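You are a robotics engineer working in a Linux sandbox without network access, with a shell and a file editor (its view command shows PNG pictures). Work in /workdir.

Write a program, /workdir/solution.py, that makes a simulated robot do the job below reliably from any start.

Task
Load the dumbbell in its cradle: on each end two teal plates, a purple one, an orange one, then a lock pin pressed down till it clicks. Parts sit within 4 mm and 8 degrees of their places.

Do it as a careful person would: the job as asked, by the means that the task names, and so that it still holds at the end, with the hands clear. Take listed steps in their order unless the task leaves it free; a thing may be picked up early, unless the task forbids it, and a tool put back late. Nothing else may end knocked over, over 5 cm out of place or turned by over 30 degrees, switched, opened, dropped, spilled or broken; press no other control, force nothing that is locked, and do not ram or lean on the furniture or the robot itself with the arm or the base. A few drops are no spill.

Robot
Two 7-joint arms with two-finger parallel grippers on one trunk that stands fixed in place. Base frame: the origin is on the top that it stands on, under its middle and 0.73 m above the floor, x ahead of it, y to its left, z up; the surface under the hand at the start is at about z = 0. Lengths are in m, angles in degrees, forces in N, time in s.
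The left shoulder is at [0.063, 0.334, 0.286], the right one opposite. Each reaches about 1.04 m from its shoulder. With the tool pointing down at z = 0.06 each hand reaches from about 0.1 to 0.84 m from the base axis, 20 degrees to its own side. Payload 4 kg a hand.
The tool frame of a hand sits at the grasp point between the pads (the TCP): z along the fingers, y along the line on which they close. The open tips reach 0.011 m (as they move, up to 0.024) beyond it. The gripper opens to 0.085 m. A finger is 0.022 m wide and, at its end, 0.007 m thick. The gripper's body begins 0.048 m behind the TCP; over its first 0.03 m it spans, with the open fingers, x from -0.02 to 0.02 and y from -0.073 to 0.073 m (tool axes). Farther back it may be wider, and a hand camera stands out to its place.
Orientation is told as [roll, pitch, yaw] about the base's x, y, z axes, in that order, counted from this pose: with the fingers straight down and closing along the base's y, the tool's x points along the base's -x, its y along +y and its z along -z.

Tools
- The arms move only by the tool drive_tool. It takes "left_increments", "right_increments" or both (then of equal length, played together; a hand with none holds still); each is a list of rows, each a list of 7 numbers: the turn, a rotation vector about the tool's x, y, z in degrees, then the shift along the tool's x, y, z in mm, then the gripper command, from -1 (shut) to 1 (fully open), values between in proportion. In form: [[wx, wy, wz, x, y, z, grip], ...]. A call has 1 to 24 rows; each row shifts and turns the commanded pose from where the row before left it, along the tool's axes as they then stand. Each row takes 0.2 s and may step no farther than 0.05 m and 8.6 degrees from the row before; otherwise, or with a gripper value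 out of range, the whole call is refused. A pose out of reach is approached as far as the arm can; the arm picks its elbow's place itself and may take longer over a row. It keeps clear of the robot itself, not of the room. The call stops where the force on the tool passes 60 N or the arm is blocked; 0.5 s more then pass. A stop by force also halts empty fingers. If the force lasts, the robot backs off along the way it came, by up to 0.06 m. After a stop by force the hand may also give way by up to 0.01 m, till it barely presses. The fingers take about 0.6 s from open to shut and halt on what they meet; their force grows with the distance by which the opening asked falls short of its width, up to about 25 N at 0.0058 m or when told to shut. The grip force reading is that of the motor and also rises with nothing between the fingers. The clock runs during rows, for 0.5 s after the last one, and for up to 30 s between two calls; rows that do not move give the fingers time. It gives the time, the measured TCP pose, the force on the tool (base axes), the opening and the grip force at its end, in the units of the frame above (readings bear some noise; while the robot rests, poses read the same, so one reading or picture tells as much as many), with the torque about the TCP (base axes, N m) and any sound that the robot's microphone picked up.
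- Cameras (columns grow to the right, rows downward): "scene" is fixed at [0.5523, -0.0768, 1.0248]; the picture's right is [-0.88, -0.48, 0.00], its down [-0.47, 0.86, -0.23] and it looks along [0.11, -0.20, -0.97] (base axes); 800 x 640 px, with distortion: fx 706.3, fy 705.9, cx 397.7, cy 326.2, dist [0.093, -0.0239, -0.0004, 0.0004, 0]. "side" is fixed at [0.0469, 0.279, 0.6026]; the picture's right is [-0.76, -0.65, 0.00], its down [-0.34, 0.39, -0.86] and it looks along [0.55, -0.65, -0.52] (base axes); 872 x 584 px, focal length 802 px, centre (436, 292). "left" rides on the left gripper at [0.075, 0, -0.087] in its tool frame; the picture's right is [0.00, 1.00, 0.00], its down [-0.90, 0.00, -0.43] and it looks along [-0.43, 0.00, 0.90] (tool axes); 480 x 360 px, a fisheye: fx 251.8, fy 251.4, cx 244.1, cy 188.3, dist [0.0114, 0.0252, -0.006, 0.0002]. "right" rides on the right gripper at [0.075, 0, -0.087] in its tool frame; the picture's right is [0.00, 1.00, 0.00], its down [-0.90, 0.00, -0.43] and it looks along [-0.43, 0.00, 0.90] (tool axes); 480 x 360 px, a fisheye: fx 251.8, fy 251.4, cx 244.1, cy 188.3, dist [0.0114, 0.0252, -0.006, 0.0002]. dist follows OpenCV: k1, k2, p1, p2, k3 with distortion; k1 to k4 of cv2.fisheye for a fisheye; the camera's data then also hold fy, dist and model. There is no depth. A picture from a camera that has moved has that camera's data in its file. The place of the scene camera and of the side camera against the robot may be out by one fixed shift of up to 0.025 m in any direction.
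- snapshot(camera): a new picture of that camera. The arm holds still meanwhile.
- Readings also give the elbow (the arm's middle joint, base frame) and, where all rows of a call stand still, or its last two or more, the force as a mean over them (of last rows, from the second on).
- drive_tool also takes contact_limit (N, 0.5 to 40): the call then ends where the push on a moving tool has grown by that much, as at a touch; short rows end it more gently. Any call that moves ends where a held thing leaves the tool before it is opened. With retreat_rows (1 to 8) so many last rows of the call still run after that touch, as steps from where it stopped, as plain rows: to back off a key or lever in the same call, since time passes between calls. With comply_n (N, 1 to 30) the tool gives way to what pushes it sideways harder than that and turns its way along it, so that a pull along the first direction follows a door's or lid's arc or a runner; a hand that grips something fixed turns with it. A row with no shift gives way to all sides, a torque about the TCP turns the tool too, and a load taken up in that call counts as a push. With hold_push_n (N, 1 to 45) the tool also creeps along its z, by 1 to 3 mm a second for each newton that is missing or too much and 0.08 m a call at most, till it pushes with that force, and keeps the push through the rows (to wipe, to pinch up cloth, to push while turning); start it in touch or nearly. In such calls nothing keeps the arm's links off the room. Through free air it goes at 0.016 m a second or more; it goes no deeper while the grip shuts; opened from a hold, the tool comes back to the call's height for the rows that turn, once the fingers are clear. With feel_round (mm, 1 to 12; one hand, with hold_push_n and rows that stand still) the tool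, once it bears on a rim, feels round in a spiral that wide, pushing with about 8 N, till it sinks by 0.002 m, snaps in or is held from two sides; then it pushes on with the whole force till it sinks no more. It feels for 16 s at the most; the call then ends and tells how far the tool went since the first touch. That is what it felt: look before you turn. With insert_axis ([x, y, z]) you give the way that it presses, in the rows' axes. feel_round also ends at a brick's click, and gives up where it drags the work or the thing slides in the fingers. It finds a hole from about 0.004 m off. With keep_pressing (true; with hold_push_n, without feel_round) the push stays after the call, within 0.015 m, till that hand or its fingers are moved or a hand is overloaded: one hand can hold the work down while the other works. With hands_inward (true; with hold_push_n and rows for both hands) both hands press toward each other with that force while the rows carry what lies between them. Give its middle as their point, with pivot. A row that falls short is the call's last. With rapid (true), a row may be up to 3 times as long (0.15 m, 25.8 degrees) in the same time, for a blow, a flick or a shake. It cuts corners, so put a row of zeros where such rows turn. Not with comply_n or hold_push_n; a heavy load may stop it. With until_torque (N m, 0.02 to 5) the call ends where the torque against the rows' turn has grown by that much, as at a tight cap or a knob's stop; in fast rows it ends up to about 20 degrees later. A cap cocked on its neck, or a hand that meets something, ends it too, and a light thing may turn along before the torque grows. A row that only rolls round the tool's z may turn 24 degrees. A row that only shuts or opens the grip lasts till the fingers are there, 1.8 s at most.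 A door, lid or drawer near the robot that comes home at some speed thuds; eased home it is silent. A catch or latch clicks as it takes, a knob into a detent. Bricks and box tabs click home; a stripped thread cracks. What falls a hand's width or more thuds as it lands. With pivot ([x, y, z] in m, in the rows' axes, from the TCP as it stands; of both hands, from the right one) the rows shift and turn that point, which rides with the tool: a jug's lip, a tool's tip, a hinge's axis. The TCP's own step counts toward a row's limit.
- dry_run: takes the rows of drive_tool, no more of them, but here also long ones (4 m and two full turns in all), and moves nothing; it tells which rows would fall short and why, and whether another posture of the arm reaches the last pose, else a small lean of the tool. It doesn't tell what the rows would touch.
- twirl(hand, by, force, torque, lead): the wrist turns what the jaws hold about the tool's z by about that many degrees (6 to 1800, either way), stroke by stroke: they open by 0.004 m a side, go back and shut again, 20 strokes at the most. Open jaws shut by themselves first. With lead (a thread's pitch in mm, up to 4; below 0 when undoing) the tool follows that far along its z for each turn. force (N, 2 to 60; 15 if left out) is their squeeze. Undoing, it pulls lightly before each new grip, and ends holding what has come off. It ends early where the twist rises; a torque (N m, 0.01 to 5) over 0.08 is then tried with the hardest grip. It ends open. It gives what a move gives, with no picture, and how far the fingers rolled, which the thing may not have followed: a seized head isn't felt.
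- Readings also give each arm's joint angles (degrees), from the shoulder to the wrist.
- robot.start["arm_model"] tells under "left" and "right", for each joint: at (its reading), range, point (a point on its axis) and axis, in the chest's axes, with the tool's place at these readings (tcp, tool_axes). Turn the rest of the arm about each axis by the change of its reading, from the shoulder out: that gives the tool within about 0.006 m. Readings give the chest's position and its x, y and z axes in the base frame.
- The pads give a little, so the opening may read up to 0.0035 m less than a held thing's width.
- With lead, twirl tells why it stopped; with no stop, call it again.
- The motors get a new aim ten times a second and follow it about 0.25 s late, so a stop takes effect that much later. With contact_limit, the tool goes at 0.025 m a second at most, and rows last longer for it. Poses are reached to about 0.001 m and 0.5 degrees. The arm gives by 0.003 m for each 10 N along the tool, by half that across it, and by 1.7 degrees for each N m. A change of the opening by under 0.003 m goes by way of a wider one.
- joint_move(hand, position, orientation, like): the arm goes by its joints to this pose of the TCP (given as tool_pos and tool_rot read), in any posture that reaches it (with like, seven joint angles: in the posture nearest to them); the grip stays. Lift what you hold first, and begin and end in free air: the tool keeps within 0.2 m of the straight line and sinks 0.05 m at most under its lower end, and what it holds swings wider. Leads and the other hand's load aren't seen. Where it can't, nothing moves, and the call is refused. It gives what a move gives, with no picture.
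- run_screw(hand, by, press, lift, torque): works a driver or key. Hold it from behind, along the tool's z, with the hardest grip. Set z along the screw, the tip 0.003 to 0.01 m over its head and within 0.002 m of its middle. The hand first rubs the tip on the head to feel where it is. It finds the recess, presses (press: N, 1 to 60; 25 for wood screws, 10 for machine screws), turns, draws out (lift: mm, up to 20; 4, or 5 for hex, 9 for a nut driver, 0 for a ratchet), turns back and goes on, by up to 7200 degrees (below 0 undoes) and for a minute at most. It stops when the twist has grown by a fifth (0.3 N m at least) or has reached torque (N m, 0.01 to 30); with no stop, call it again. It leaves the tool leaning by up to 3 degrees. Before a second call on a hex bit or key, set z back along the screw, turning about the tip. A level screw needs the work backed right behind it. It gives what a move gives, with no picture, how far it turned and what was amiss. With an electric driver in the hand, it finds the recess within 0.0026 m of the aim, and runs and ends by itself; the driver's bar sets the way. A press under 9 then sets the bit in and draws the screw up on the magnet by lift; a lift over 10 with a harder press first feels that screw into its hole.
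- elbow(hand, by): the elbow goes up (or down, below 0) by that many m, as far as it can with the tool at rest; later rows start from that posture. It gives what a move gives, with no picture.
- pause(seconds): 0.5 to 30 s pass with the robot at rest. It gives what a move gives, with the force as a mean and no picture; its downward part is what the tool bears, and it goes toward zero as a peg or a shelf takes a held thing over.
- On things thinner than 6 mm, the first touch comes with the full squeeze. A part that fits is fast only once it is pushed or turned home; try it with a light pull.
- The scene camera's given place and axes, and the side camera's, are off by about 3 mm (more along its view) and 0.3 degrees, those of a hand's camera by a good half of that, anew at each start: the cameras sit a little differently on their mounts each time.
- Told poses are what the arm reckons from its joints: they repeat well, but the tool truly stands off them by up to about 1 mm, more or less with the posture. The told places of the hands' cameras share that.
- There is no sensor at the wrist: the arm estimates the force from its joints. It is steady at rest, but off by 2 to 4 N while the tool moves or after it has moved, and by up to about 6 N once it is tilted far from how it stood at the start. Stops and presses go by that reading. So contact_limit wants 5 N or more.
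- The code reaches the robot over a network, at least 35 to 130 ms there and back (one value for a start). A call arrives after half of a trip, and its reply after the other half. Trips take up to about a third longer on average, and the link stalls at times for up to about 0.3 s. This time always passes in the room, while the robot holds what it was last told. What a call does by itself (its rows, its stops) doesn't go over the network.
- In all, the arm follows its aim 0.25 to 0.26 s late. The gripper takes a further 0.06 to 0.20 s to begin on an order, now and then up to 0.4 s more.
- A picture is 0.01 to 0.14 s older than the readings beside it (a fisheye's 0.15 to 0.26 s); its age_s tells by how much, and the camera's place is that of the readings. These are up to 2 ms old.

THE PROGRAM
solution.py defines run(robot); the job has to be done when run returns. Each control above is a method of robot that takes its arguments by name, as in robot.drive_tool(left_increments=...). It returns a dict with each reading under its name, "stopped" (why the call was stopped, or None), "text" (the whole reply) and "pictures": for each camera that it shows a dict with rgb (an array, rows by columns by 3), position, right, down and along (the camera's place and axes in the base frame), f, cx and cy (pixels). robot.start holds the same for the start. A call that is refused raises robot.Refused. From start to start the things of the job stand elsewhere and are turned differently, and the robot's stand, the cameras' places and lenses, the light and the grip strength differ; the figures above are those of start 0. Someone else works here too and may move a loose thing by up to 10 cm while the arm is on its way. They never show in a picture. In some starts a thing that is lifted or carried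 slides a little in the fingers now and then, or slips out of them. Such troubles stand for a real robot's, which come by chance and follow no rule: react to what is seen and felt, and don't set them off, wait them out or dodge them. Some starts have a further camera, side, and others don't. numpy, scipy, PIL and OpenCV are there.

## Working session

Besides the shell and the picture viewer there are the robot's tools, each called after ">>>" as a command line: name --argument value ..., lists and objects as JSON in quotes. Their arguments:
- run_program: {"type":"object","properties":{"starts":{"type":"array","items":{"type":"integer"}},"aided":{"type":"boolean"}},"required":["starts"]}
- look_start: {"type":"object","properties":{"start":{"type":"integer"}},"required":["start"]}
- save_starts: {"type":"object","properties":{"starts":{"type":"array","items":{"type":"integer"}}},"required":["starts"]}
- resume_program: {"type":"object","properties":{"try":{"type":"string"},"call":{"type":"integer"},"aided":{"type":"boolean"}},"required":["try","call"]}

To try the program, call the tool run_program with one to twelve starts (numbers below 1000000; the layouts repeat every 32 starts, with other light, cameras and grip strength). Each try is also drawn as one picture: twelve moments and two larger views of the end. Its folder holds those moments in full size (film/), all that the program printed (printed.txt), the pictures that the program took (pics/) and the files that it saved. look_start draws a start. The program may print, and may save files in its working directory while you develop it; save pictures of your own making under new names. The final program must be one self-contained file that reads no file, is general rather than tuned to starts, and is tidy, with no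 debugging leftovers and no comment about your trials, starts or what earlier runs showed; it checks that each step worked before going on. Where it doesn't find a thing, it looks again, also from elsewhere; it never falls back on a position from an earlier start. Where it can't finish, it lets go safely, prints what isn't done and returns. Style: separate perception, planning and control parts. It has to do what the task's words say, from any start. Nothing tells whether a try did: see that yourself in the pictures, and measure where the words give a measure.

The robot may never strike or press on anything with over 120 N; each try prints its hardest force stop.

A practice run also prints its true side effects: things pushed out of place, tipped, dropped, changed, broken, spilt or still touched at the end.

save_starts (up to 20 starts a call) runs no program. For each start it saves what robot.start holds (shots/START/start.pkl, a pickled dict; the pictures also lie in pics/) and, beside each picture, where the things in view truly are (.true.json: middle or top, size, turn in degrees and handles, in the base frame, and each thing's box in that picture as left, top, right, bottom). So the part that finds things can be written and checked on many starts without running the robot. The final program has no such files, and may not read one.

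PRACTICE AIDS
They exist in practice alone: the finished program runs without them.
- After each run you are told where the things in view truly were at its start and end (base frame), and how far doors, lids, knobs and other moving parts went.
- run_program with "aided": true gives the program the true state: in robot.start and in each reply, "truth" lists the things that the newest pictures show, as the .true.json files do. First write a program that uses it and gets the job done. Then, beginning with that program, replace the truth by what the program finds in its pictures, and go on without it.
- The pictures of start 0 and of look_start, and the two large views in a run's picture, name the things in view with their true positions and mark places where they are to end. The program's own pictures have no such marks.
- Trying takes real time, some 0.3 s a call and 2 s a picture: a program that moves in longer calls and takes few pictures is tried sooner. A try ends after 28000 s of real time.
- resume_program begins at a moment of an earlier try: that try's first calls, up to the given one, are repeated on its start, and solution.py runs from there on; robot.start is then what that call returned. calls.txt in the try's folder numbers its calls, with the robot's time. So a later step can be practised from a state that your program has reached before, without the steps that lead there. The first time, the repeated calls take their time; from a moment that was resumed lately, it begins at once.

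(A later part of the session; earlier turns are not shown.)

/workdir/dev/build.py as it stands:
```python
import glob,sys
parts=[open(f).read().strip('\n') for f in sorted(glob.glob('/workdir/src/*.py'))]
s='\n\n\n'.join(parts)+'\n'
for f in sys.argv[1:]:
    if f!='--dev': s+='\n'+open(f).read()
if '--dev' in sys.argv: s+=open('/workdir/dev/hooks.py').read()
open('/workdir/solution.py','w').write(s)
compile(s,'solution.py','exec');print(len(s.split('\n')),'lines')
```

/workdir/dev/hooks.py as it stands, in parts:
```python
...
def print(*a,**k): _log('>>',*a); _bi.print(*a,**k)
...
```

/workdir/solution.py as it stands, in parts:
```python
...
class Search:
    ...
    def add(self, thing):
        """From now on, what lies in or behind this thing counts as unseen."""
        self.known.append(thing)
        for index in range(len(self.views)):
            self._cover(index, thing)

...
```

>>> run_program --starts '[1,26,12,13,16,6,247,259,264,265,139,18]' --aided true

```text
start 1: the program ran to its end; ended at 705 s after 403 calls; force stops 0; side effects: none; picture: runs/028_start1/film.png
truly, at the start (base frame, m): dumbbell bar middle [0.482, -0.365, 0.032], turned 177.0 degrees; large weight plate middle [0.261, -0.264, 0.054], turned -89.0 degrees; large weight plate middle [0.351, -0.262, 0.054], turned -89.0 degrees; medium weight plate middle [0.306, -0.263, 0.044], turned -89.0 degrees; small weight plate middle [0.216, -0.265, 0.037], turned -89.0 degrees; large weight plate middle [0.667, -0.267, 0.054], turned -87.0 degrees; large weight plate middle [0.801, -0.26, 0.054], turned -87.0 degrees; medium weight plate middle [0.712, -0.265, 0.044], turned -87.0 degrees; small weight plate middle [0.756, -0.262, 0.037], turned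 -87.0 degrees; lock pin middle [0.476, -0.209, 0.021], turned -13.0 degrees; lock pin middle [0.596, -0.237, 0.021], turned 38.0 degrees; bar rest middle [0.482, -0.365, 0.019], turned 177.0 degrees; dumbbell leaflet middle [0.419, -0.76, 0.133], turned 180.0 degrees; plate rack middle [0.306, -0.263, 0.019], turned -179.0 degrees; plate rack middle [0.712, -0.265, 0.019], turned -177.0 degrees
truly, at the end (base frame, m): dumbbell bar middle [0.539, -0.465, 0.059], turned 180.0 degrees; large weight plate middle [0.468, -0.465, 0.058], turned -90.0 degrees; large weight plate middle [0.479, -0.465, 0.058], turned -90.0 degrees; medium weight plate middle [0.457, -0.465, 0.058], turned -90.0 degrees; small weight plate middle [0.448, -0.465, 0.058], turned -90.0 degrees; large weight plate middle [0.599, -0.465, 0.058], turned -90.0 degrees; large weight plate middle [0.61, -0.465, 0.058], turned -90.0 degrees; medium weight plate middle [0.621, -0.465, 0.058], turned -90.0 degrees; small weight plate middle [0.63, -0.465, 0.058], turned 90.0 degrees; lock pin middle [0.433, -0.465, 0.065], turned -118.0 degrees; lock pin middle [0.644, -0.465, 0.064], turned -22.0 degrees; plate rack middle [0.306, -0.263, 0.019], turned -179.0 degrees; bar rest middle [0.481, -0.364, 0.019], turned 177.0 degrees
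Setback: the teal plate is not where it should be.
The dumbbell is loaded and locked.
real 971 s, cpu 44 s

start 26: the program ran to its end; ended at 941 s after 522 calls; force stops 0; side effects: none; picture: runs/028_start26/film.png
truly, at the start (base frame, m): dumbbell bar middle [0.533, -0.318, 0.032], turned 177.0 degrees; large weight plate middle [0.274, -0.206, 0.054], turned -102.0 degrees; large weight plate middle [0.362, -0.225, 0.054], turned -102.0 degrees; medium weight plate middle [0.318, -0.215, 0.044], turned -102.0 degrees; small weight plate middle [0.23, -0.196, 0.037], turned -102.0 degrees; large weight plate middle [0.608, -0.203, 0.054], turned -98.0 degrees; large weight plate middle [0.742, -0.222, 0.054], turned -98.0 degrees; medium weight plate middle [0.653, -0.209, 0.044], turned -98.0 degrees; small weight plate middle [0.697, -0.216, 0.037], turned -98.0 degrees; lock pin middle [0.48, -0.223, 0.021], turned 157.0 degrees; lock pin middle [0.731, -0.322, 0.021], turned -150.0 degrees; dumbbell leaflet middle [0.52, -0.709, 0.133], turned -177.0 degrees; plate rack middle [0.318, -0.215, 0.019], turned 168.0 degrees; bar rest middle [0.533, -0.318, 0.019], turned 177.0 degrees; plate rack middle [0.653, -0.209, 0.019], turned 172.0 degrees
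truly, at the end (base frame, m): dumbbell bar middle [0.542, -0.415, 0.059], turned 180.0 degrees; large weight plate middle [0.482, -0.415, 0.058], turned -91.0 degrees; large weight plate middle [0.613, -0.415, 0.058], turned 90.0 degrees; medium weight plate middle [0.46, -0.415, 0.058], turned -91.0 degrees; small weight plate middle [0.45, -0.415, 0.058], turned -91.0 degrees; large weight plate middle [0.47, -0.415, 0.058], turned 89.0 degrees; large weight plate middle [0.602, -0.415, 0.058], turned -90.0 degrees; medium weight plate middle [0.624, -0.415, 0.058], turned -90.0 degrees; small weight plate middle [0.633, -0.415, 0.058], turned -90.0 degrees; lock pin middle [0.436, -0.415, 0.065], turned 98.0 degrees; lock pin middle [0.647, -0.415, 0.064], turned 103.0 degrees; plate rack middle [0.318, -0.213, 0.019], turned 169.0 degrees; bar rest middle [0.533, -0.318, 0.019], turned 177.0 degrees
Setback: the teal plate is not where it should be.
Setback: the right arm was stopped: stopped in row 18 (right hand): the held thing left the tool; the commanded pose is now the measured one.
Setback: the right arm was stopped: stopped in row 21 (right hand): the held thing left the tool; the commanded pose is now the measured one.
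The dumbbell is loaded and locked.
real 1234 s, cpu 91 s

start 12: the program ran to its end; ended at 787 s after 439 calls; force stops 0; side effects: none; picture: runs/028_start12/film.png
truly, at the start (base frame, m): dumbbell bar middle [0.578, -0.33, 0.032], turned 180.0 degrees; large weight plate middle [0.272, -0.222, 0.054], turned -94.0 degrees; large weight plate middle [0.362, -0.227, 0.054], turned -94.0 degrees; medium weight plate middle [0.317, -0.225, 0.044], turned -94.0 degrees; small weight plate middle [0.227, -0.219, 0.037], turned -94.0 degrees; large weight plate middle [0.71, -0.211, 0.054], turned -91.0 degrees; large weight plate middle [0.845, -0.214, 0.054], turned -91.0 degrees; medium weight plate middle [0.755, -0.212, 0.044], turned -91.0 degrees; small weight plate middle [0.8, -0.213, 0.037], turned -91.0 degrees; lock pin middle [0.509, -0.235, 0.009], turned 174.0 degrees; lock pin middle [0.657, -0.153, 0.021], turned -112.0 degrees; dumbbell leaflet middle [0.476, -0.615, 0.133], turned -175.0 degrees; bar rest middle [0.578, -0.33, 0.019], turned 180.0 degrees; plate rack middle [0.317, -0.225, 0.019], turned 176.0 degrees; plate rack middle [0.755, -0.212, 0.019], turned 179.0 degrees
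truly, at the end (base frame, m): dumbbell bar middle [0.54, -0.415, 0.059], turned 180.0 degrees; large weight plate middle [0.48, -0.415, 0.058], turned -90.0 degrees; large weight plate middle [0.611, -0.415, 0.058], turned 90.0 degrees; medium weight plate middle [0.458, -0.415, 0.058], turned -90.0 degrees; small weight plate middle [0.449, -0.415, 0.058], turned -90.0 degrees; large weight plate middle [0.6, -0.415, 0.058], turned -90.0 degrees; large weight plate middle [0.469, -0.415, 0.058], turned -90.0 degrees; medium weight plate middle [0.622, -0.415, 0.058], turned -90.0 degrees; small weight plate middle [0.631, -0.415, 0.058], turned -90.0 degrees; lock pin middle [0.645, -0.415, 0.064], turned 106.0 degrees; lock pin middle [0.434, -0.415, 0.065], turned 173.0 degrees; plate rack middle [0.318, -0.225, 0.019], turned 176.0 degrees; dumbbell leaflet middle [0.476, -0.615, 0.133], turned -175.0 degrees; bar rest middle [0.578, -0.33, 0.019], turned 180.0 degrees
The dumbbell is loaded and locked.
real 1138 s, cpu 71 s

start 13: the program ran to its end; ended at 1273 s after 655 calls; force stops 0; side effects: none; picture: runs/028_start13/film.png
truly, at the start (base frame, m): dumbbell bar middle [0.542, -0.353, 0.031], turned -82.0 degrees; large weight plate middle [0.301, -0.246, 0.054], turned -104.0 degrees; large weight plate middle [0.388, -0.268, 0.054], turned -104.0 degrees; medium weight plate middle [0.344, -0.257, 0.044], turned -104.0 degrees; small weight plate middle [0.257, -0.235, 0.037], turned -104.0 degrees; large weight plate middle [0.701, -0.19, 0.054], turned -91.0 degrees; large weight plate middle [0.836, -0.192, 0.054], turned -91.0 degrees; medium weight plate middle [0.746, -0.191, 0.044], turned -91.0 degrees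; small weight plate middle [0.791, -0.191, 0.037], turned -91.0 degrees; lock pin middle [0.477, -0.169, 0.021], turned -136.0 degrees; lock pin middle [0.722, -0.31, 0.021], turned -124.0 degrees; dumbbell leaflet middle [0.511, -0.605, 0.133], turned 176.0 degrees; bar rest middle [0.54, -0.305, 0.019], turned 180.0 degrees; plate rack middle [0.344, -0.257, 0.019], turned 166.0 degrees
truly, at the end (base frame, m): dumbbell bar middle [0.538, -0.415, 0.059], turned 180.0 degrees; large weight plate middle [0.478, -0.415, 0.058], turned -90.0 degrees; large weight plate middle [0.609, -0.415, 0.058], turned -90.0 degrees; medium weight plate middle [0.456, -0.415, 0.058], turned -90.0 degrees; small weight plate middle [0.447, -0.415, 0.058], turned -90.0 degrees; large weight plate middle [0.598, -0.415, 0.058], turned -90.0 degrees; large weight plate middle [0.467, -0.415, 0.058], turned -90.0 degrees; medium weight plate middle [0.62, -0.415, 0.058], turned -90.0 degrees; small weight plate middle [0.629, -0.415, 0.058], turned -90.0 degrees; lock pin middle [0.644, -0.415, 0.064], turned 134.0 degrees; lock pin middle [0.433, -0.415, 0.064], turned 161.0 degrees; plate rack middle [0.344, -0.257, 0.019], turned 166.0 degrees; dumbbell leaflet middle [0.511, -0.605, 0.133], turned 176.0 degrees; bar rest middle [0.54, -0.305, 0.019], turned 180.0 degrees
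The dumbbell is loaded and locked.
real 1774 s, cpu 217 s

start 16: the program ran to its end; ended at 927 s after 508 calls; force stops 0; side effects: none; picture: runs/028_start16/film.png
truly, at the start (base frame, m): dumbbell bar middle [0.622, -0.333, 0.02], turned -178.0 degrees; large weight plate middle [0.288, -0.239, 0.054], turned -73.0 degrees; large weight plate middle [0.374, -0.212, 0.054], turned -73.0 degrees; medium weight plate middle [0.331, -0.225, 0.044], turned -73.0 degrees; small weight plate middle [0.245, -0.252, 0.037], turned -73.0 degrees; large weight plate middle [0.695, -0.225, 0.054], turned -90.0 degrees; large weight plate middle [0.83, -0.225, 0.054], turned -90.0 degrees; medium weight plate middle [0.74, -0.225, 0.044], turned -90.0 degrees; small weight plate middle [0.785, -0.225, 0.037], turned -90.0 degrees; lock pin middle [0.469, -0.217, 0.009], turned -174.0 degrees; lock pin middle [0.711, -0.155, 0.021], turned 157.0 degrees; dumbbell leaflet middle [0.446, -0.621, 0.133], turned -178.0 degrees; bar rest middle [0.533, -0.284, 0.019], turned 180.0 degrees; plate rack middle [0.331, -0.225, 0.019], turned -163.0 degrees; plate rack middle [0.74, -0.225, 0.019], turned 180.0 degrees
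truly, at the end (base frame, m): dumbbell bar middle [0.539, -0.415, 0.059], turned 180.0 degrees; large weight plate middle [0.479, -0.415, 0.058], turned -90.0 degrees; large weight plate middle [0.61, -0.415, 0.058], turned 90.0 degrees; medium weight plate middle [0.457, -0.415, 0.058], turned -90.0 degrees; small weight plate middle [0.448, -0.415, 0.058], turned -90.0 degrees; large weight plate middle [0.599, -0.415, 0.058], turned -90.0 degrees; large weight plate middle [0.468, -0.415, 0.058], turned -90.0 degrees; medium weight plate middle [0.621, -0.415, 0.058], turned -90.0 degrees; small weight plate middle [0.63, -0.415, 0.058], turned -90.0 degrees; lock pin middle [0.645, -0.415, 0.065], turned 148.0 degrees; lock pin middle [0.434, -0.415, 0.064], turned 66.0 degrees; plate rack middle [0.331, -0.226, 0.019], turned -163.0 degrees; dumbbell leaflet middle [0.446, -0.621, 0.133], turned -178.0 degrees; bar rest middle [0.533, -0.284, 0.019], turned 180.0 degrees
Setback: the fingers did not close on the teal plate.
The dumbbell is loaded and locked.
real 1274 s, cpu 92 s

start 6: the program ran to its end; ended at 823 s after 465 calls; force stops 0; side effects: none; picture: runs/028_start6/film.png
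truly, at the start (base frame, m): dumbbell bar middle [0.533, -0.398, 0.032], turned 179.0 degrees; large weight plate middle [0.295, -0.325, 0.054], turned -90.0 degrees; large weight plate middle [0.385, -0.325, 0.054], turned -90.0 degrees; medium weight plate middle [0.34, -0.325, 0.044], turned -90.0 degrees; small weight plate middle [0.25, -0.325, 0.037], turned -90.0 degrees; large weight plate middle [0.659, -0.314, 0.054], turned -87.0 degrees; large weight plate middle [0.794, -0.308, 0.054], turned -87.0 degrees; medium weight plate middle [0.704, -0.312, 0.044], turned -87.0 degrees; small weight plate middle [0.749, -0.31, 0.037], turned -87.0 degrees; lock pin middle [0.434, -0.268, 0.021], turned 7.0 degrees; lock pin middle [0.718, -0.487, 0.009], turned 177.0 degrees; dumbbell leaflet middle [0.515, -0.795, 0.133], turned -179.0 degrees; bar rest middle [0.533, -0.398, 0.019], turned 179.0 degrees; plate rack middle [0.704, -0.312, 0.019], turned -177.0 degrees; plate rack middle [0.34, -0.325, 0.019], turned 180.0 degrees
truly, at the end (base frame, m): dumbbell bar middle [0.539, -0.515, 0.059], turned 180.0 degrees; large weight plate middle [0.468, -0.515, 0.058], turned 90.0 degrees; large weight plate middle [0.479, -0.515, 0.058], turned 90.0 degrees; medium weight plate middle [0.457, -0.515, 0.058], turned 90.0 degrees; small weight plate middle [0.448, -0.515, 0.058], turned 90.0 degrees; large weight plate middle [0.599, -0.515, 0.058], turned -90.0 degrees; large weight plate middle [0.61, -0.515, 0.058], turned -90.0 degrees; medium weight plate middle [0.621, -0.515, 0.058], turned -90.0 degrees; small weight plate middle [0.63, -0.515, 0.058], turned 90.0 degrees; lock pin middle [0.433, -0.515, 0.065], turned -9.0 degrees; lock pin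 middle [0.644, -0.515, 0.064], turned 60.0 degrees; plate rack middle [0.34, -0.326, 0.019], turned 180.0 degrees; bar rest middle [0.533, -0.398, 0.019], turned 179.0 degrees
Setback: the fingers did not close on the teal plate.
Setback: the orange plate slid in the fingers.
The dumbbell is loaded and locked.
real 1097 s, cpu 54 s

start 247: the program ran to its end; ended at 637 s after 356 calls; force stops 0; side effects: none; picture: runs/028_start247/film.png
truly, at the start (base frame, m): dumbbell bar middle [0.546, -0.373, 0.032], turned 174.0 degrees; large weight plate middle [0.304, -0.283, 0.054], turned -84.0 degrees; large weight plate middle [0.394, -0.273, 0.054], turned -84.0 degrees; medium weight plate middle [0.349, -0.278, 0.044], turned -84.0 degrees; small weight plate middle [0.259, -0.288, 0.037], turned -84.0 degrees; large weight plate middle [0.68, -0.264, 0.054], turned -97.0 degrees; large weight plate middle [0.814, -0.28, 0.054], turned -97.0 degrees; medium weight plate middle [0.724, -0.269, 0.044], turned -97.0 degrees; small weight plate middle [0.769, -0.275, 0.037], turned -97.0 degrees; lock pin middle [0.432, -0.294, 0.019], turned -108.0 degrees; lock pin middle [0.71, -0.393, 0.021], turned 27.0 degrees; dumbbell leaflet middle [0.453, -0.629, 0.133], turned 173.0 degrees; bar rest middle [0.546, -0.373, 0.019], turned 174.0 degrees; plate rack middle [0.349, -0.278, 0.019], turned -174.0 degrees
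truly, at the end (base frame, m): dumbbell bar middle [0.539, -0.465, 0.059], turned 180.0 degrees; large weight plate middle [0.467, -0.465, 0.058], turned -90.0 degrees; large weight plate middle [0.479, -0.465, 0.058], turned -90.0 degrees; medium weight plate middle [0.457, -0.465, 0.058], turned -90.0 degrees; small weight plate middle [0.447, -0.465, 0.058], turned -90.0 degrees; large weight plate middle [0.598, -0.465, 0.058], turned -90.0 degrees; large weight plate middle [0.61, -0.465, 0.058], turned -90.0 degrees; medium weight plate middle [0.621, -0.465, 0.058], turned -90.0 degrees; small weight plate middle [0.63, -0.465, 0.058], turned -90.0 degrees; lock pin middle [0.644, -0.465, 0.064], turned 111.0 degrees; lock pin middle [0.433, -0.465, 0.064], turned -47.0 degrees; plate rack middle [0.349, -0.278, 0.019], turned -174.0 degrees; dumbbell leaflet middle [0.453, -0.629, 0.133], turned 173.0 degrees; bar rest middle [0.546, -0.373, 0.019], turned 174.0 degrees
The dumbbell is loaded and locked.
real 886 s, cpu 41 s

start 259: the program ran to its end; ended at 724 s after 403 calls; force stops 0; side effects: none; picture: runs/028_start259/film.png
truly, at the start (base frame, m): dumbbell bar middle [0.548, -0.33, 0.02], turned -176.0 degrees; large weight plate middle [0.275, -0.265, 0.054], turned -94.0 degrees; large weight plate middle [0.365, -0.271, 0.054], turned -94.0 degrees; medium weight plate middle [0.32, -0.268, 0.044], turned -94.0 degrees; small weight plate middle [0.23, -0.262, 0.037], turned -94.0 degrees; large weight plate middle [0.695, -0.252, 0.054], turned -82.0 degrees; large weight plate middle [0.829, -0.234, 0.054], turned -82.0 degrees; medium weight plate middle [0.739, -0.246, 0.044], turned -82.0 degrees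; small weight plate middle [0.784, -0.24, 0.037], turned -82.0 degrees; lock pin middle [0.476, -0.214, 0.021], turned -107.0 degrees; lock pin middle [0.705, -0.334, 0.021], turned 54.0 degrees; dumbbell leaflet middle [0.419, -0.63, 0.133], turned -175.0 degrees; bar rest middle [0.537, -0.282, 0.019], turned -178.0 degrees; plate rack middle [0.32, -0.268, 0.019], turned 176.0 degrees
truly, at the end (base frame, m): dumbbell bar middle [0.54, -0.415, 0.059], turned -180.0 degrees; large weight plate middle [0.468, -0.415, 0.058], turned -90.0 degrees; large weight plate middle [0.48, -0.415, 0.058], turned -90.0 degrees; medium weight plate middle [0.458, -0.415, 0.058], turned -90.0 degrees; small weight plate middle [0.449, -0.415, 0.058], turned -90.0 degrees; large weight plate middle [0.599, -0.415, 0.058], turned -90.0 degrees; large weight plate middle [0.611, -0.415, 0.058], turned 90.0 degrees; medium weight plate middle [0.621, -0.415, 0.058], turned -90.0 degrees; small weight plate middle [0.631, -0.415, 0.058], turned -90.0 degrees; lock pin middle [0.645, -0.415, 0.065], turned 178.0 degrees; lock pin middle [0.434, -0.415, 0.064], turned -5.0 degrees; plate rack middle [0.32, -0.268, 0.019], turned 176.0 degrees; dumbbell leaflet middle [0.419, -0.63, 0.133], turned -175.0 degrees; bar rest middle [0.537, -0.282, 0.019], turned -178.0 degrees
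Setback: the right arm was stopped: stopped in row 11 (right hand): the held thing left the tool; the commanded pose is now the measured one.
The dumbbell is loaded and locked.
real 1002 s, cpu 45 s

start 264: the program ran to its end; ended at 761 s after 437 calls; force stops 0; side effects: none; picture: runs/028_start264/film.png
truly, at the start (base frame, m): dumbbell bar middle [0.64, -0.305, 0.032], turned -180.0 degrees; large weight plate middle [0.438, -0.193, 0.054], turned -90.0 degrees; large weight plate middle [0.528, -0.193, 0.054], turned -90.0 degrees; medium weight plate middle [0.483, -0.193, 0.044], turned -90.0 degrees; small weight plate middle [0.393, -0.193, 0.037], turned -90.0 degrees; large weight plate middle [0.718, -0.219, 0.054], turned -93.0 degrees; large weight plate middle [0.853, -0.227, 0.054], turned -93.0 degrees; medium weight plate middle [0.763, -0.222, 0.044], turned -93.0 degrees; small weight plate middle [0.808, -0.224, 0.037], turned -93.0 degrees; lock pin middle [0.531, -0.361, 0.021], turned -98.0 degrees; lock pin middle [0.64, -0.25, 0.021], turned -1.0 degrees; dumbbell leaflet middle [0.581, -0.619, 0.133], turned 163.0 degrees; plate rack middle [0.483, -0.193, 0.019], turned 180.0 degrees
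truly, at the end (base frame, m): dumbbell bar middle [0.639, -0.415, 0.059], turned 180.0 degrees; large weight plate middle [0.568, -0.415, 0.058], turned -90.0 degrees; large weight plate middle [0.579, -0.415, 0.058], turned -90.0 degrees; medium weight plate middle [0.557, -0.415, 0.058], turned -90.0 degrees; small weight plate middle [0.548, -0.415, 0.058], turned -90.0 degrees; large weight plate middle [0.699, -0.415, 0.058], turned -90.0 degrees; large weight plate middle [0.71, -0.415, 0.058], turned -90.0 degrees; medium weight plate middle [0.721, -0.415, 0.058], turned -90.0 degrees; small weight plate middle [0.73, -0.415, 0.058], turned -90.0 degrees; lock pin middle [0.744, -0.415, 0.065], turned -76.0 degrees; lock pin middle [0.533, -0.415, 0.064], turned -76.0 degrees; plate rack middle [0.484, -0.193, 0.019], turned 180.0 degrees
Setback: the pin slipped out of the fingers.
Setback: the right arm was stopped: stopped in row 18 (right hand): the held thing left the tool; the commanded pose is now the measured one.
The dumbbell is loaded and locked.
real 1036 s, cpu 53 s

start 265: the program ran to its end; ended at 821 s after 480 calls; force stops 0; side effects: none; picture: runs/028_start265/film.png
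truly, at the start (base frame, m): dumbbell bar middle [0.504, -0.373, 0.032], turned -173.0 degrees; large weight plate middle [0.288, -0.249, 0.054], turned -91.0 degrees; large weight plate middle [0.378, -0.25, 0.054], turned -91.0 degrees; medium weight plate middle [0.333, -0.249, 0.044], turned -91.0 degrees; small weight plate middle [0.243, -0.248, 0.037], turned -91.0 degrees; large weight plate middle [0.65, -0.275, 0.054], turned -91.0 degrees; large weight plate middle [0.785, -0.276, 0.054], turned -91.0 degrees; medium weight plate middle [0.695, -0.275, 0.044], turned -91.0 degrees; small weight plate middle [0.74, -0.276, 0.037], turned -91.0 degrees; lock pin middle [0.416, -0.276, 0.019], turned -110.0 degrees; lock pin middle [0.744, -0.203, 0.021], turned 143.0 degrees; dumbbell leaflet middle [0.517, -0.736, 0.133], turned 172.0 degrees; bar rest middle [0.504, -0.373, 0.019], turned -173.0 degrees; plate rack middle [0.695, -0.275, 0.019], turned 179.0 degrees; plate rack middle [0.333, -0.249, 0.019], turned 179.0 degrees
truly, at the end (base frame, m): dumbbell bar middle [0.541, -0.465, 0.059], turned -180.0 degrees; large weight plate middle [0.47, -0.465, 0.058], turned -90.0 degrees; large weight plate middle [0.481, -0.465, 0.058], turned -90.0 degrees; medium weight plate middle [0.459, -0.465, 0.058], turned -90.0 degrees; small weight plate middle [0.45, -0.465, 0.058], turned -90.0 degrees; large weight plate middle [0.601, -0.465, 0.058], turned -90.0 degrees; large weight plate middle [0.612, -0.465, 0.058], turned -90.0 degrees; medium weight plate middle [0.623, -0.465, 0.058], turned -90.0 degrees; small weight plate middle [0.632, -0.465, 0.058], turned -90.0 degrees; lock pin middle [0.647, -0.465, 0.065], turned 179.0 degrees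; lock pin middle [0.436, -0.465, 0.065], turned 83.0 degrees; plate rack middle [0.333, -0.249, 0.019], turned 179.0 degrees; bar rest middle [0.504, -0.373, 0.019], turned -173.0 degrees
Setback: the right arm was stopped: stopped in row 6 (right hand): the held thing left the tool; the commanded pose is now the measured one.
Setback: the right arm was stopped: stopped in row 8 (right hand): the held thing left the tool; the commanded pose is now the measured one.
Setback: the orange plate is not where it should be.
The dumbbell is loaded and locked.
real 1082 s, cpu 59 s

start 139: the program ran to its end; ended at 869 s after 482 calls; force stops 0; side effects: none; picture: runs/028_start139/film.png
truly, at the start (base frame, m): dumbbell bar middle [0.574, -0.353, 0.032], turned 177.0 degrees; large weight plate middle [0.328, -0.251, 0.054], turned -99.0 degrees; large weight plate middle [0.417, -0.266, 0.054], turned -99.0 degrees; medium weight plate middle [0.373, -0.259, 0.044], turned -99.0 degrees; small weight plate middle [0.284, -0.244, 0.037], turned -99.0 degrees; large weight plate middle [0.713, -0.249, 0.054], turned -95.0 degrees; large weight plate middle [0.848, -0.262, 0.054], turned -95.0 degrees; medium weight plate middle [0.758, -0.253, 0.044], turned -95.0 degrees; small weight plate middle [0.803, -0.257, 0.037], turned -95.0 degrees; lock pin middle [0.528, -0.258, 0.021], turned 99.0 degrees; lock pin middle [0.722, -0.426, 0.021], turned 75.0 degrees; dumbbell leaflet middle [0.53, -0.741, 0.133], turned -173.0 degrees; bar rest middle [0.574, -0.353, 0.019], turned 177.0 degrees; plate rack middle [0.373, -0.259, 0.019], turned 171.0 degrees
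truly, at the end (base frame, m): dumbbell bar middle [0.589, -0.465, 0.059], turned -180.0 degrees; large weight plate middle [0.518, -0.465, 0.058], turned -90.0 degrees; large weight plate middle [0.53, -0.465, 0.058], turned -90.0 degrees; medium weight plate middle [0.507, -0.465, 0.058], turned -90.0 degrees; small weight plate middle [0.498, -0.465, 0.058], turned -90.0 degrees; large weight plate middle [0.649, -0.465, 0.058], turned -90.0 degrees; large weight plate middle [0.661, -0.465, 0.058], turned -90.0 degrees; medium weight plate middle [0.671, -0.465, 0.058], turned -90.0 degrees; small weight plate middle [0.681, -0.465, 0.058], turned -90.0 degrees; lock pin middle [0.484, -0.465, 0.064], turned 24.0 degrees; lock pin middle [0.695, -0.465, 0.064], turned 137.0 degrees; plate rack middle [0.373, -0.259, 0.019], turned 171.0 degrees; bar rest middle [0.574, -0.353, 0.019], turned 177.0 degrees
Setback: the right arm was stopped: stopped in row 3 (right hand): the held thing left the tool; the commanded pose is now the measured one.
Setback: the right arm was stopped: stopped in row 3 (right hand): the held thing left the tool; the commanded pose is now the measured one.
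The dumbbell is loaded and locked.
real 1162 s, cpu 53 s

start 18: the program ran to its end; ended at 613 s after 347 calls; force stops 0; side effects: none; picture: runs/028_start18/film.png
truly, at the start (base frame, m): dumbbell bar middle [0.531, -0.395, 0.029], turned -83.0 degrees; large weight plate middle [0.28, -0.277, 0.054], turned -75.0 degrees; large weight plate middle [0.367, -0.253, 0.054], turned -75.0 degrees; medium weight plate middle [0.323, -0.265, 0.044], turned -75.0 degrees; small weight plate middle [0.236, -0.289, 0.037], turned -75.0 degrees; large weight plate middle [0.682, -0.227, 0.054], turned -92.0 degrees; large weight plate middle [0.817, -0.232, 0.054], turned -92.0 degrees; medium weight plate middle [0.727, -0.228, 0.044], turned -92.0 degrees; small weight plate middle [0.772, -0.23, 0.037], turned -92.0 degrees; lock pin middle [0.458, -0.272, 0.021], turned -136.0 degrees; lock pin middle [0.71, -0.361, 0.021], turned 82.0 degrees; dumbbell leaflet middle [0.432, -0.688, 0.133], turned 180.0 degrees; bar rest middle [0.54, -0.305, 0.019], turned 180.0 degrees; plate rack middle [0.727, -0.228, 0.019], turned 178.0 degrees; plate rack middle [0.323, -0.265, 0.019], turned -165.0 degrees
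truly, at the end (base frame, m): dumbbell bar middle [0.541, -0.415, 0.059], turned 180.0 degrees; large weight plate middle [0.47, -0.415, 0.058], turned -90.0 degrees; large weight plate middle [0.482, -0.415, 0.058], turned -90.0 degrees; medium weight plate middle [0.459, -0.415, 0.058], turned -90.0 degrees; small weight plate middle [0.45, -0.415, 0.058], turned 90.0 degrees; large weight plate middle [0.601, -0.415, 0.058], turned -90.0 degrees; large weight plate middle [0.613, -0.415, 0.058], turned -90.0 degrees; medium weight plate middle [0.623, -0.415, 0.058], turned -90.0 degrees; small weight plate middle [0.633, -0.415, 0.058], turned -90.0 degrees; lock pin middle [0.647, -0.415, 0.065], turned 149.0 degrees; lock pin middle [0.436, -0.415, 0.064], turned 8.0 degrees; plate rack middle [0.323, -0.265, 0.019], turned -165.0 degrees; bar rest middle [0.54, -0.305, 0.019], turned -180.0 degrees; dumbbell leaflet middle [0.432, -0.688, 0.133], turned 180.0 degrees
The dumbbell is loaded and locked.
real 874 s, cpu 39 s
```

```bash
cd /workdir && grep "STEP\|>>" runs/028_start13/log.txt | cut -c1-110 | head -50; for s in 1 26 12 13 16 6 247 259 264 265 139 18; do python3 - <<E
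import re
m=0;leant=0
for l in open('/workdir/runs/028_start$s/log.txt'):
    x=re.search(r' F \[(.*?)\]',l)
    if x:
        f=sum(float(a)**2 for a in x.group(1).split(','))**.5;m=max(m,f)
    leant+='leant' in l
print($s,'maxF %.0f'%m,'leant',leant)
E
done
```

```text
STEP Transfer teal [387.4, -267.7, 54.6] -> bench y256 l10|y180 l10 short 0 cost 0.0 cpu 16
STEP Poke teal [331.1, -385.2, 44.3]  cpu 17
>> KNOCKED FLAT
STEP Transfer bar [541.1, -352.6, 31.4] -> cradle y278 l1|y180 l1 short 0 cost 0.0 cpu 22
STEP Transfer teal [300.1, -246.0, 54.6] -> bar y256 l20|y270 l0 short 19 cost 0.0 cpu 25
STEP Stroke teal [464.5, -415.1, 58.0]  cpu 26
STEP Transfer teal [700.3, -190.5, 54.5] -> bar y269 l0|y270 l0 short 19 cost 0.0 cpu 26
STEP Stroke teal [621.3, -415.1, 58.0]  cpu 27
STEP Haul rack [745.6, -192.6, -0.0]  cpu 30
STEP Transfer teal [799.5, -193.8, 54.1] -> bar y269 l21|y270 l0 short 22 cost 2.5 cpu 31
STEP Stroke teal [449.9, -415.0, 58.0]  cpu 34
STEP Poke teal [330.5, -341.9, 5.8]  cpu 48
STEP Poke teal [296.1, -356.4, 5.8]  cpu 74
STEP Poke teal [324.2, -383.7, 5.8]  cpu 97
STEP Haul teal [306.9, -399.9, 5.8]  cpu 117
STEP Stroke teal [462.6, -415.0, 58.0]  cpu 122
STEP Poke teal [297.2, -396.7, 9.5]  cpu 127
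STEP Poke teal [330.7, -357.8, 5.8]  cpu 148
STEP Poke teal [333.9, -380.7, 5.8]  cpu 171
STEP Haul teal [294.3, -379.5, 5.8]  cpu 195
STEP Upend teal [247.9, -396.1, 5.7]  cpu 202
STEP Transfer teal [240.9, -317.3, 45.8] -> bar y102 l40|y270 l0 short 21 cost 0.0 cpu 203
STEP Stroke teal [632.3, -414.9, 58.0]  cpu 206
STEP Transfer purple [343.9, -256.4, 44.6] -> bar y256 l10|y270 l0 short 22 cost 0.0 cpu 206
STEP Stroke purple [433.8, -414.9, 58.0]  cpu 207
STEP Transfer purple [709.2, -190.3, 44.8] -> bar y269 l0|y270 l0 short 22 cost 0.0 cpu 207
STEP Stroke purple [641.4, -415.1, 58.0]  cpu 208
STEP Transfer orange [256.5, -235.4, 37.5] -> bar y256 l30|y270 l0 short 20 cost 0.0 cpu 208
STEP Stroke orange [427.0, -415.0, 58.0]  cpu 209
STEP Transfer orange [755.3, -192.3, 37.6] -> bar y268 l20|y270 l0 short 21 cost 0.0 cpu 210
STEP Stroke orange [649.8, -415.0, 58.0]  cpu 210
STEP Transfer pin [721.1, -310.4, 33.2] -> bar y255 l0|y180 l0 short 0 cost 0.0 cpu 211
STEP Transfer pin [476.0, -169.3, 33.3] -> bar y270 l2|y180 l0 short 0 cost 0.0 cpu 213
STEP Stroke orange [629.6, -414.8, 58.0]  cpu 214
STEP Stroke pin [432.4, -415.0, 82.6]  cpu 214
STEP Stroke pin [643.5, -414.9, 93.5]  cpu 214
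STEP Haul rack [709.0, -191.3, -0.0]  cpu 214
>> The dumbbell is loaded and locked.
>> real 1774 s, cpu 217 s
1 maxF 12 leant 0
26 maxF 13 leant 0
12 maxF 10 leant 0
13 maxF 12 leant 0
16 maxF 10 leant 0
6 maxF 13 leant 0
247 maxF 11 leant 0
259 maxF 13 leant 0
264 maxF 11 leant 0
265 maxF 10 leant 0
139 maxF 10 leant 0
18 maxF 11 leant 0
```

```bash
cd /workdir && python3 dev/build.py && (python3 -m pyflakes solution.py 2>&1 | head); python3 - <<'E'
import ast,re
s=open('/workdir/solution.py').read();t=ast.parse(s)
names=set()
for n in ast.walk(t):
    if isinstance(n,(ast.FunctionDef,ast.ClassDef)): names.add(n.name)
for n in t.body:
    if isinstance(n,ast.Assign):
        for x in ast.walk(n.targets[0]):
            if isinstance(x,ast.Name): names.add(x.id)
print('used once:',[n for n in names if len(re.findall(r'\b%s\b'%n,s))<2])
E
grep -n "#" solution.py | grep -v "=====" | cut -c1-150; grep -n "open(\|print(\|pickle\|truth" solution.py
```

```text
2697 lines
python3.13: No module named pyflakes
used once: []
17:# Geometry: poses are 4 x 4 matrices, shapes are lists of convex solids
270:# The shapes of the kit and of the gripper (sizes in mm, named lengths in m)
278:PLATE_SAG = 1 * MM                              # a plate's middle under the axis of its sleeve
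279:SEAT_HEIGHT = 59 * MM                           # the bar's axis over the bench, in the cradle
280:COLLAR_FACE, PIN_HOLE, BAR_END = 54 * MM, 105.5 * MM, 123 * MM      # from the bar's middle
283:PIN_RISES = (0, 5 * MM, 17 * MM)                # a pin that is home, on its catch, on the rim of a loose plate
428:# Perception, part 1: pictures, colours and fitting shapes to their outlines
431:# Material: hue angle in the chroma plane, its tolerance (degrees) and the typical chroma.
599:        # Its highlights are like wood, so orange needs its narrow range of hues only in front of wood.
666:        if thing.kind == "pin" or thing.kind in PLATE_RADIUS:       # its spin does not show
699:# Perception, part 2: searching the views for a thing that may be anywhere on the bench
724:# For each kind: points of its own frame, the material that they show, and whether it speaks
725:# for the thing (weight above 0) or against it. The first entry is the thing's main colour.
748:# Which of its six freedoms a kind has, if not all.
751:# For each kind: sets of heights (mm) and attitudes to try, the likeliest set first.
871:# Perception, part 3: what is where on the bench
874:# The things of the job in the order in which they are looked for: how many there are, and
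875:# the least rating and the least agreement with the outline at which one counts as found.
876:# The cradle is found before the camera is calibrated, so its outline need not agree.
880:# How near to the cradle's middle the leaflet may stand, and from where on the hand keeps out in any case.
1019:        self.clicked = []               # the pins that were pressed home
1022:        self.top_odds = {}              # for a bar: how much speaks for its frame being the right way up
1078:        # A pin is too small to show its distance, and its head is dull in the shade of the fingers.
1321:# Planning, part 1: what the arm can reach
1418:# Planning, part 2: how things are gripped and where they go
1423:BORE_DIPS = (6 * MM, 4.5 * MM)          # deeper in a bore, the slanted edges of a pad wedge the plate off it
1429:    stance: np.ndarray                  # the tool in the thing's frame as it lies
1430:    hold: np.ndarray                    # the same once the pads have closed
1615:    seats: list                         # the frames that will do, in the host's frame
1616:    inward: np.ndarray                  # the way in, in the host's frame
1617:    lead: float                         # how far before its seat the thing is lined up
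1618:    slack: float                        # how far short of its seat the hand may plan to let go
1619:    grace: float = MM                   # how much shorter still will do if the way in is blocked
1620:    force: float = 8                    # the push at which it counts as blocked
1621:    pace: float = 3 * MM                # the length of a row on the way in
1678:# Planning, part 3: motions that keep clear of everything
1686:# A push from start to end, which should take the thing to its home. The arm gives, so it is aimed beyond.
1691:END_ZONE, END_MARGIN = 60 * MM, 6 * MM      # where a carry begins and ends, the things have just been seen
1692:SLIDE_ROOM = 12 * MM                # under a carried thing, which may slide down in the fingers
1694:PATCH = ((-0.32, -0.15), (0.29, 0.22))      # from the cradle; farther out, the bench may end
1972:# Planning, part 4: what to do next
2213:# Control, part 1: one arm
2334:# Control, part 2: carrying out the steps, and checking each
2341:# Where a way in is tried, one try after the other: how far (mm) beside the seat, in two directions.
2350:        self.taken = None               # the thing in the fingers, its grasp and the frame that it came from
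2357:    # ---- getting about and looking
2403:    # ---- gripping
2438:    # ---- the steps
2481:            # Glare can hide a pin's small head, so for a pin the fingers' gap has to do.
2556:    # ---- after a setback
2580:# The job
2585:# Poses of the working hand that leave the scene camera a free view of the bench.
2589:# What the hand's camera looks at, from the cradle: x, y, the tool's yaw, the slant and the distance.
2676:            print(f"Setback: {trouble}.")
2696:    print("Not done: " + "; ".join(undone) + "." if undone else "The dumbbell is loaded and locked.")
```

```bash
cd /workdir && cp -r src v/src_final1 && cp solution.py v/solution_final1.py && md5sum solution.py && grep -c "dev hooks" solution.py
```

```text
96277f4dac3b74f74583505c5233dc11  solution.py
0
```

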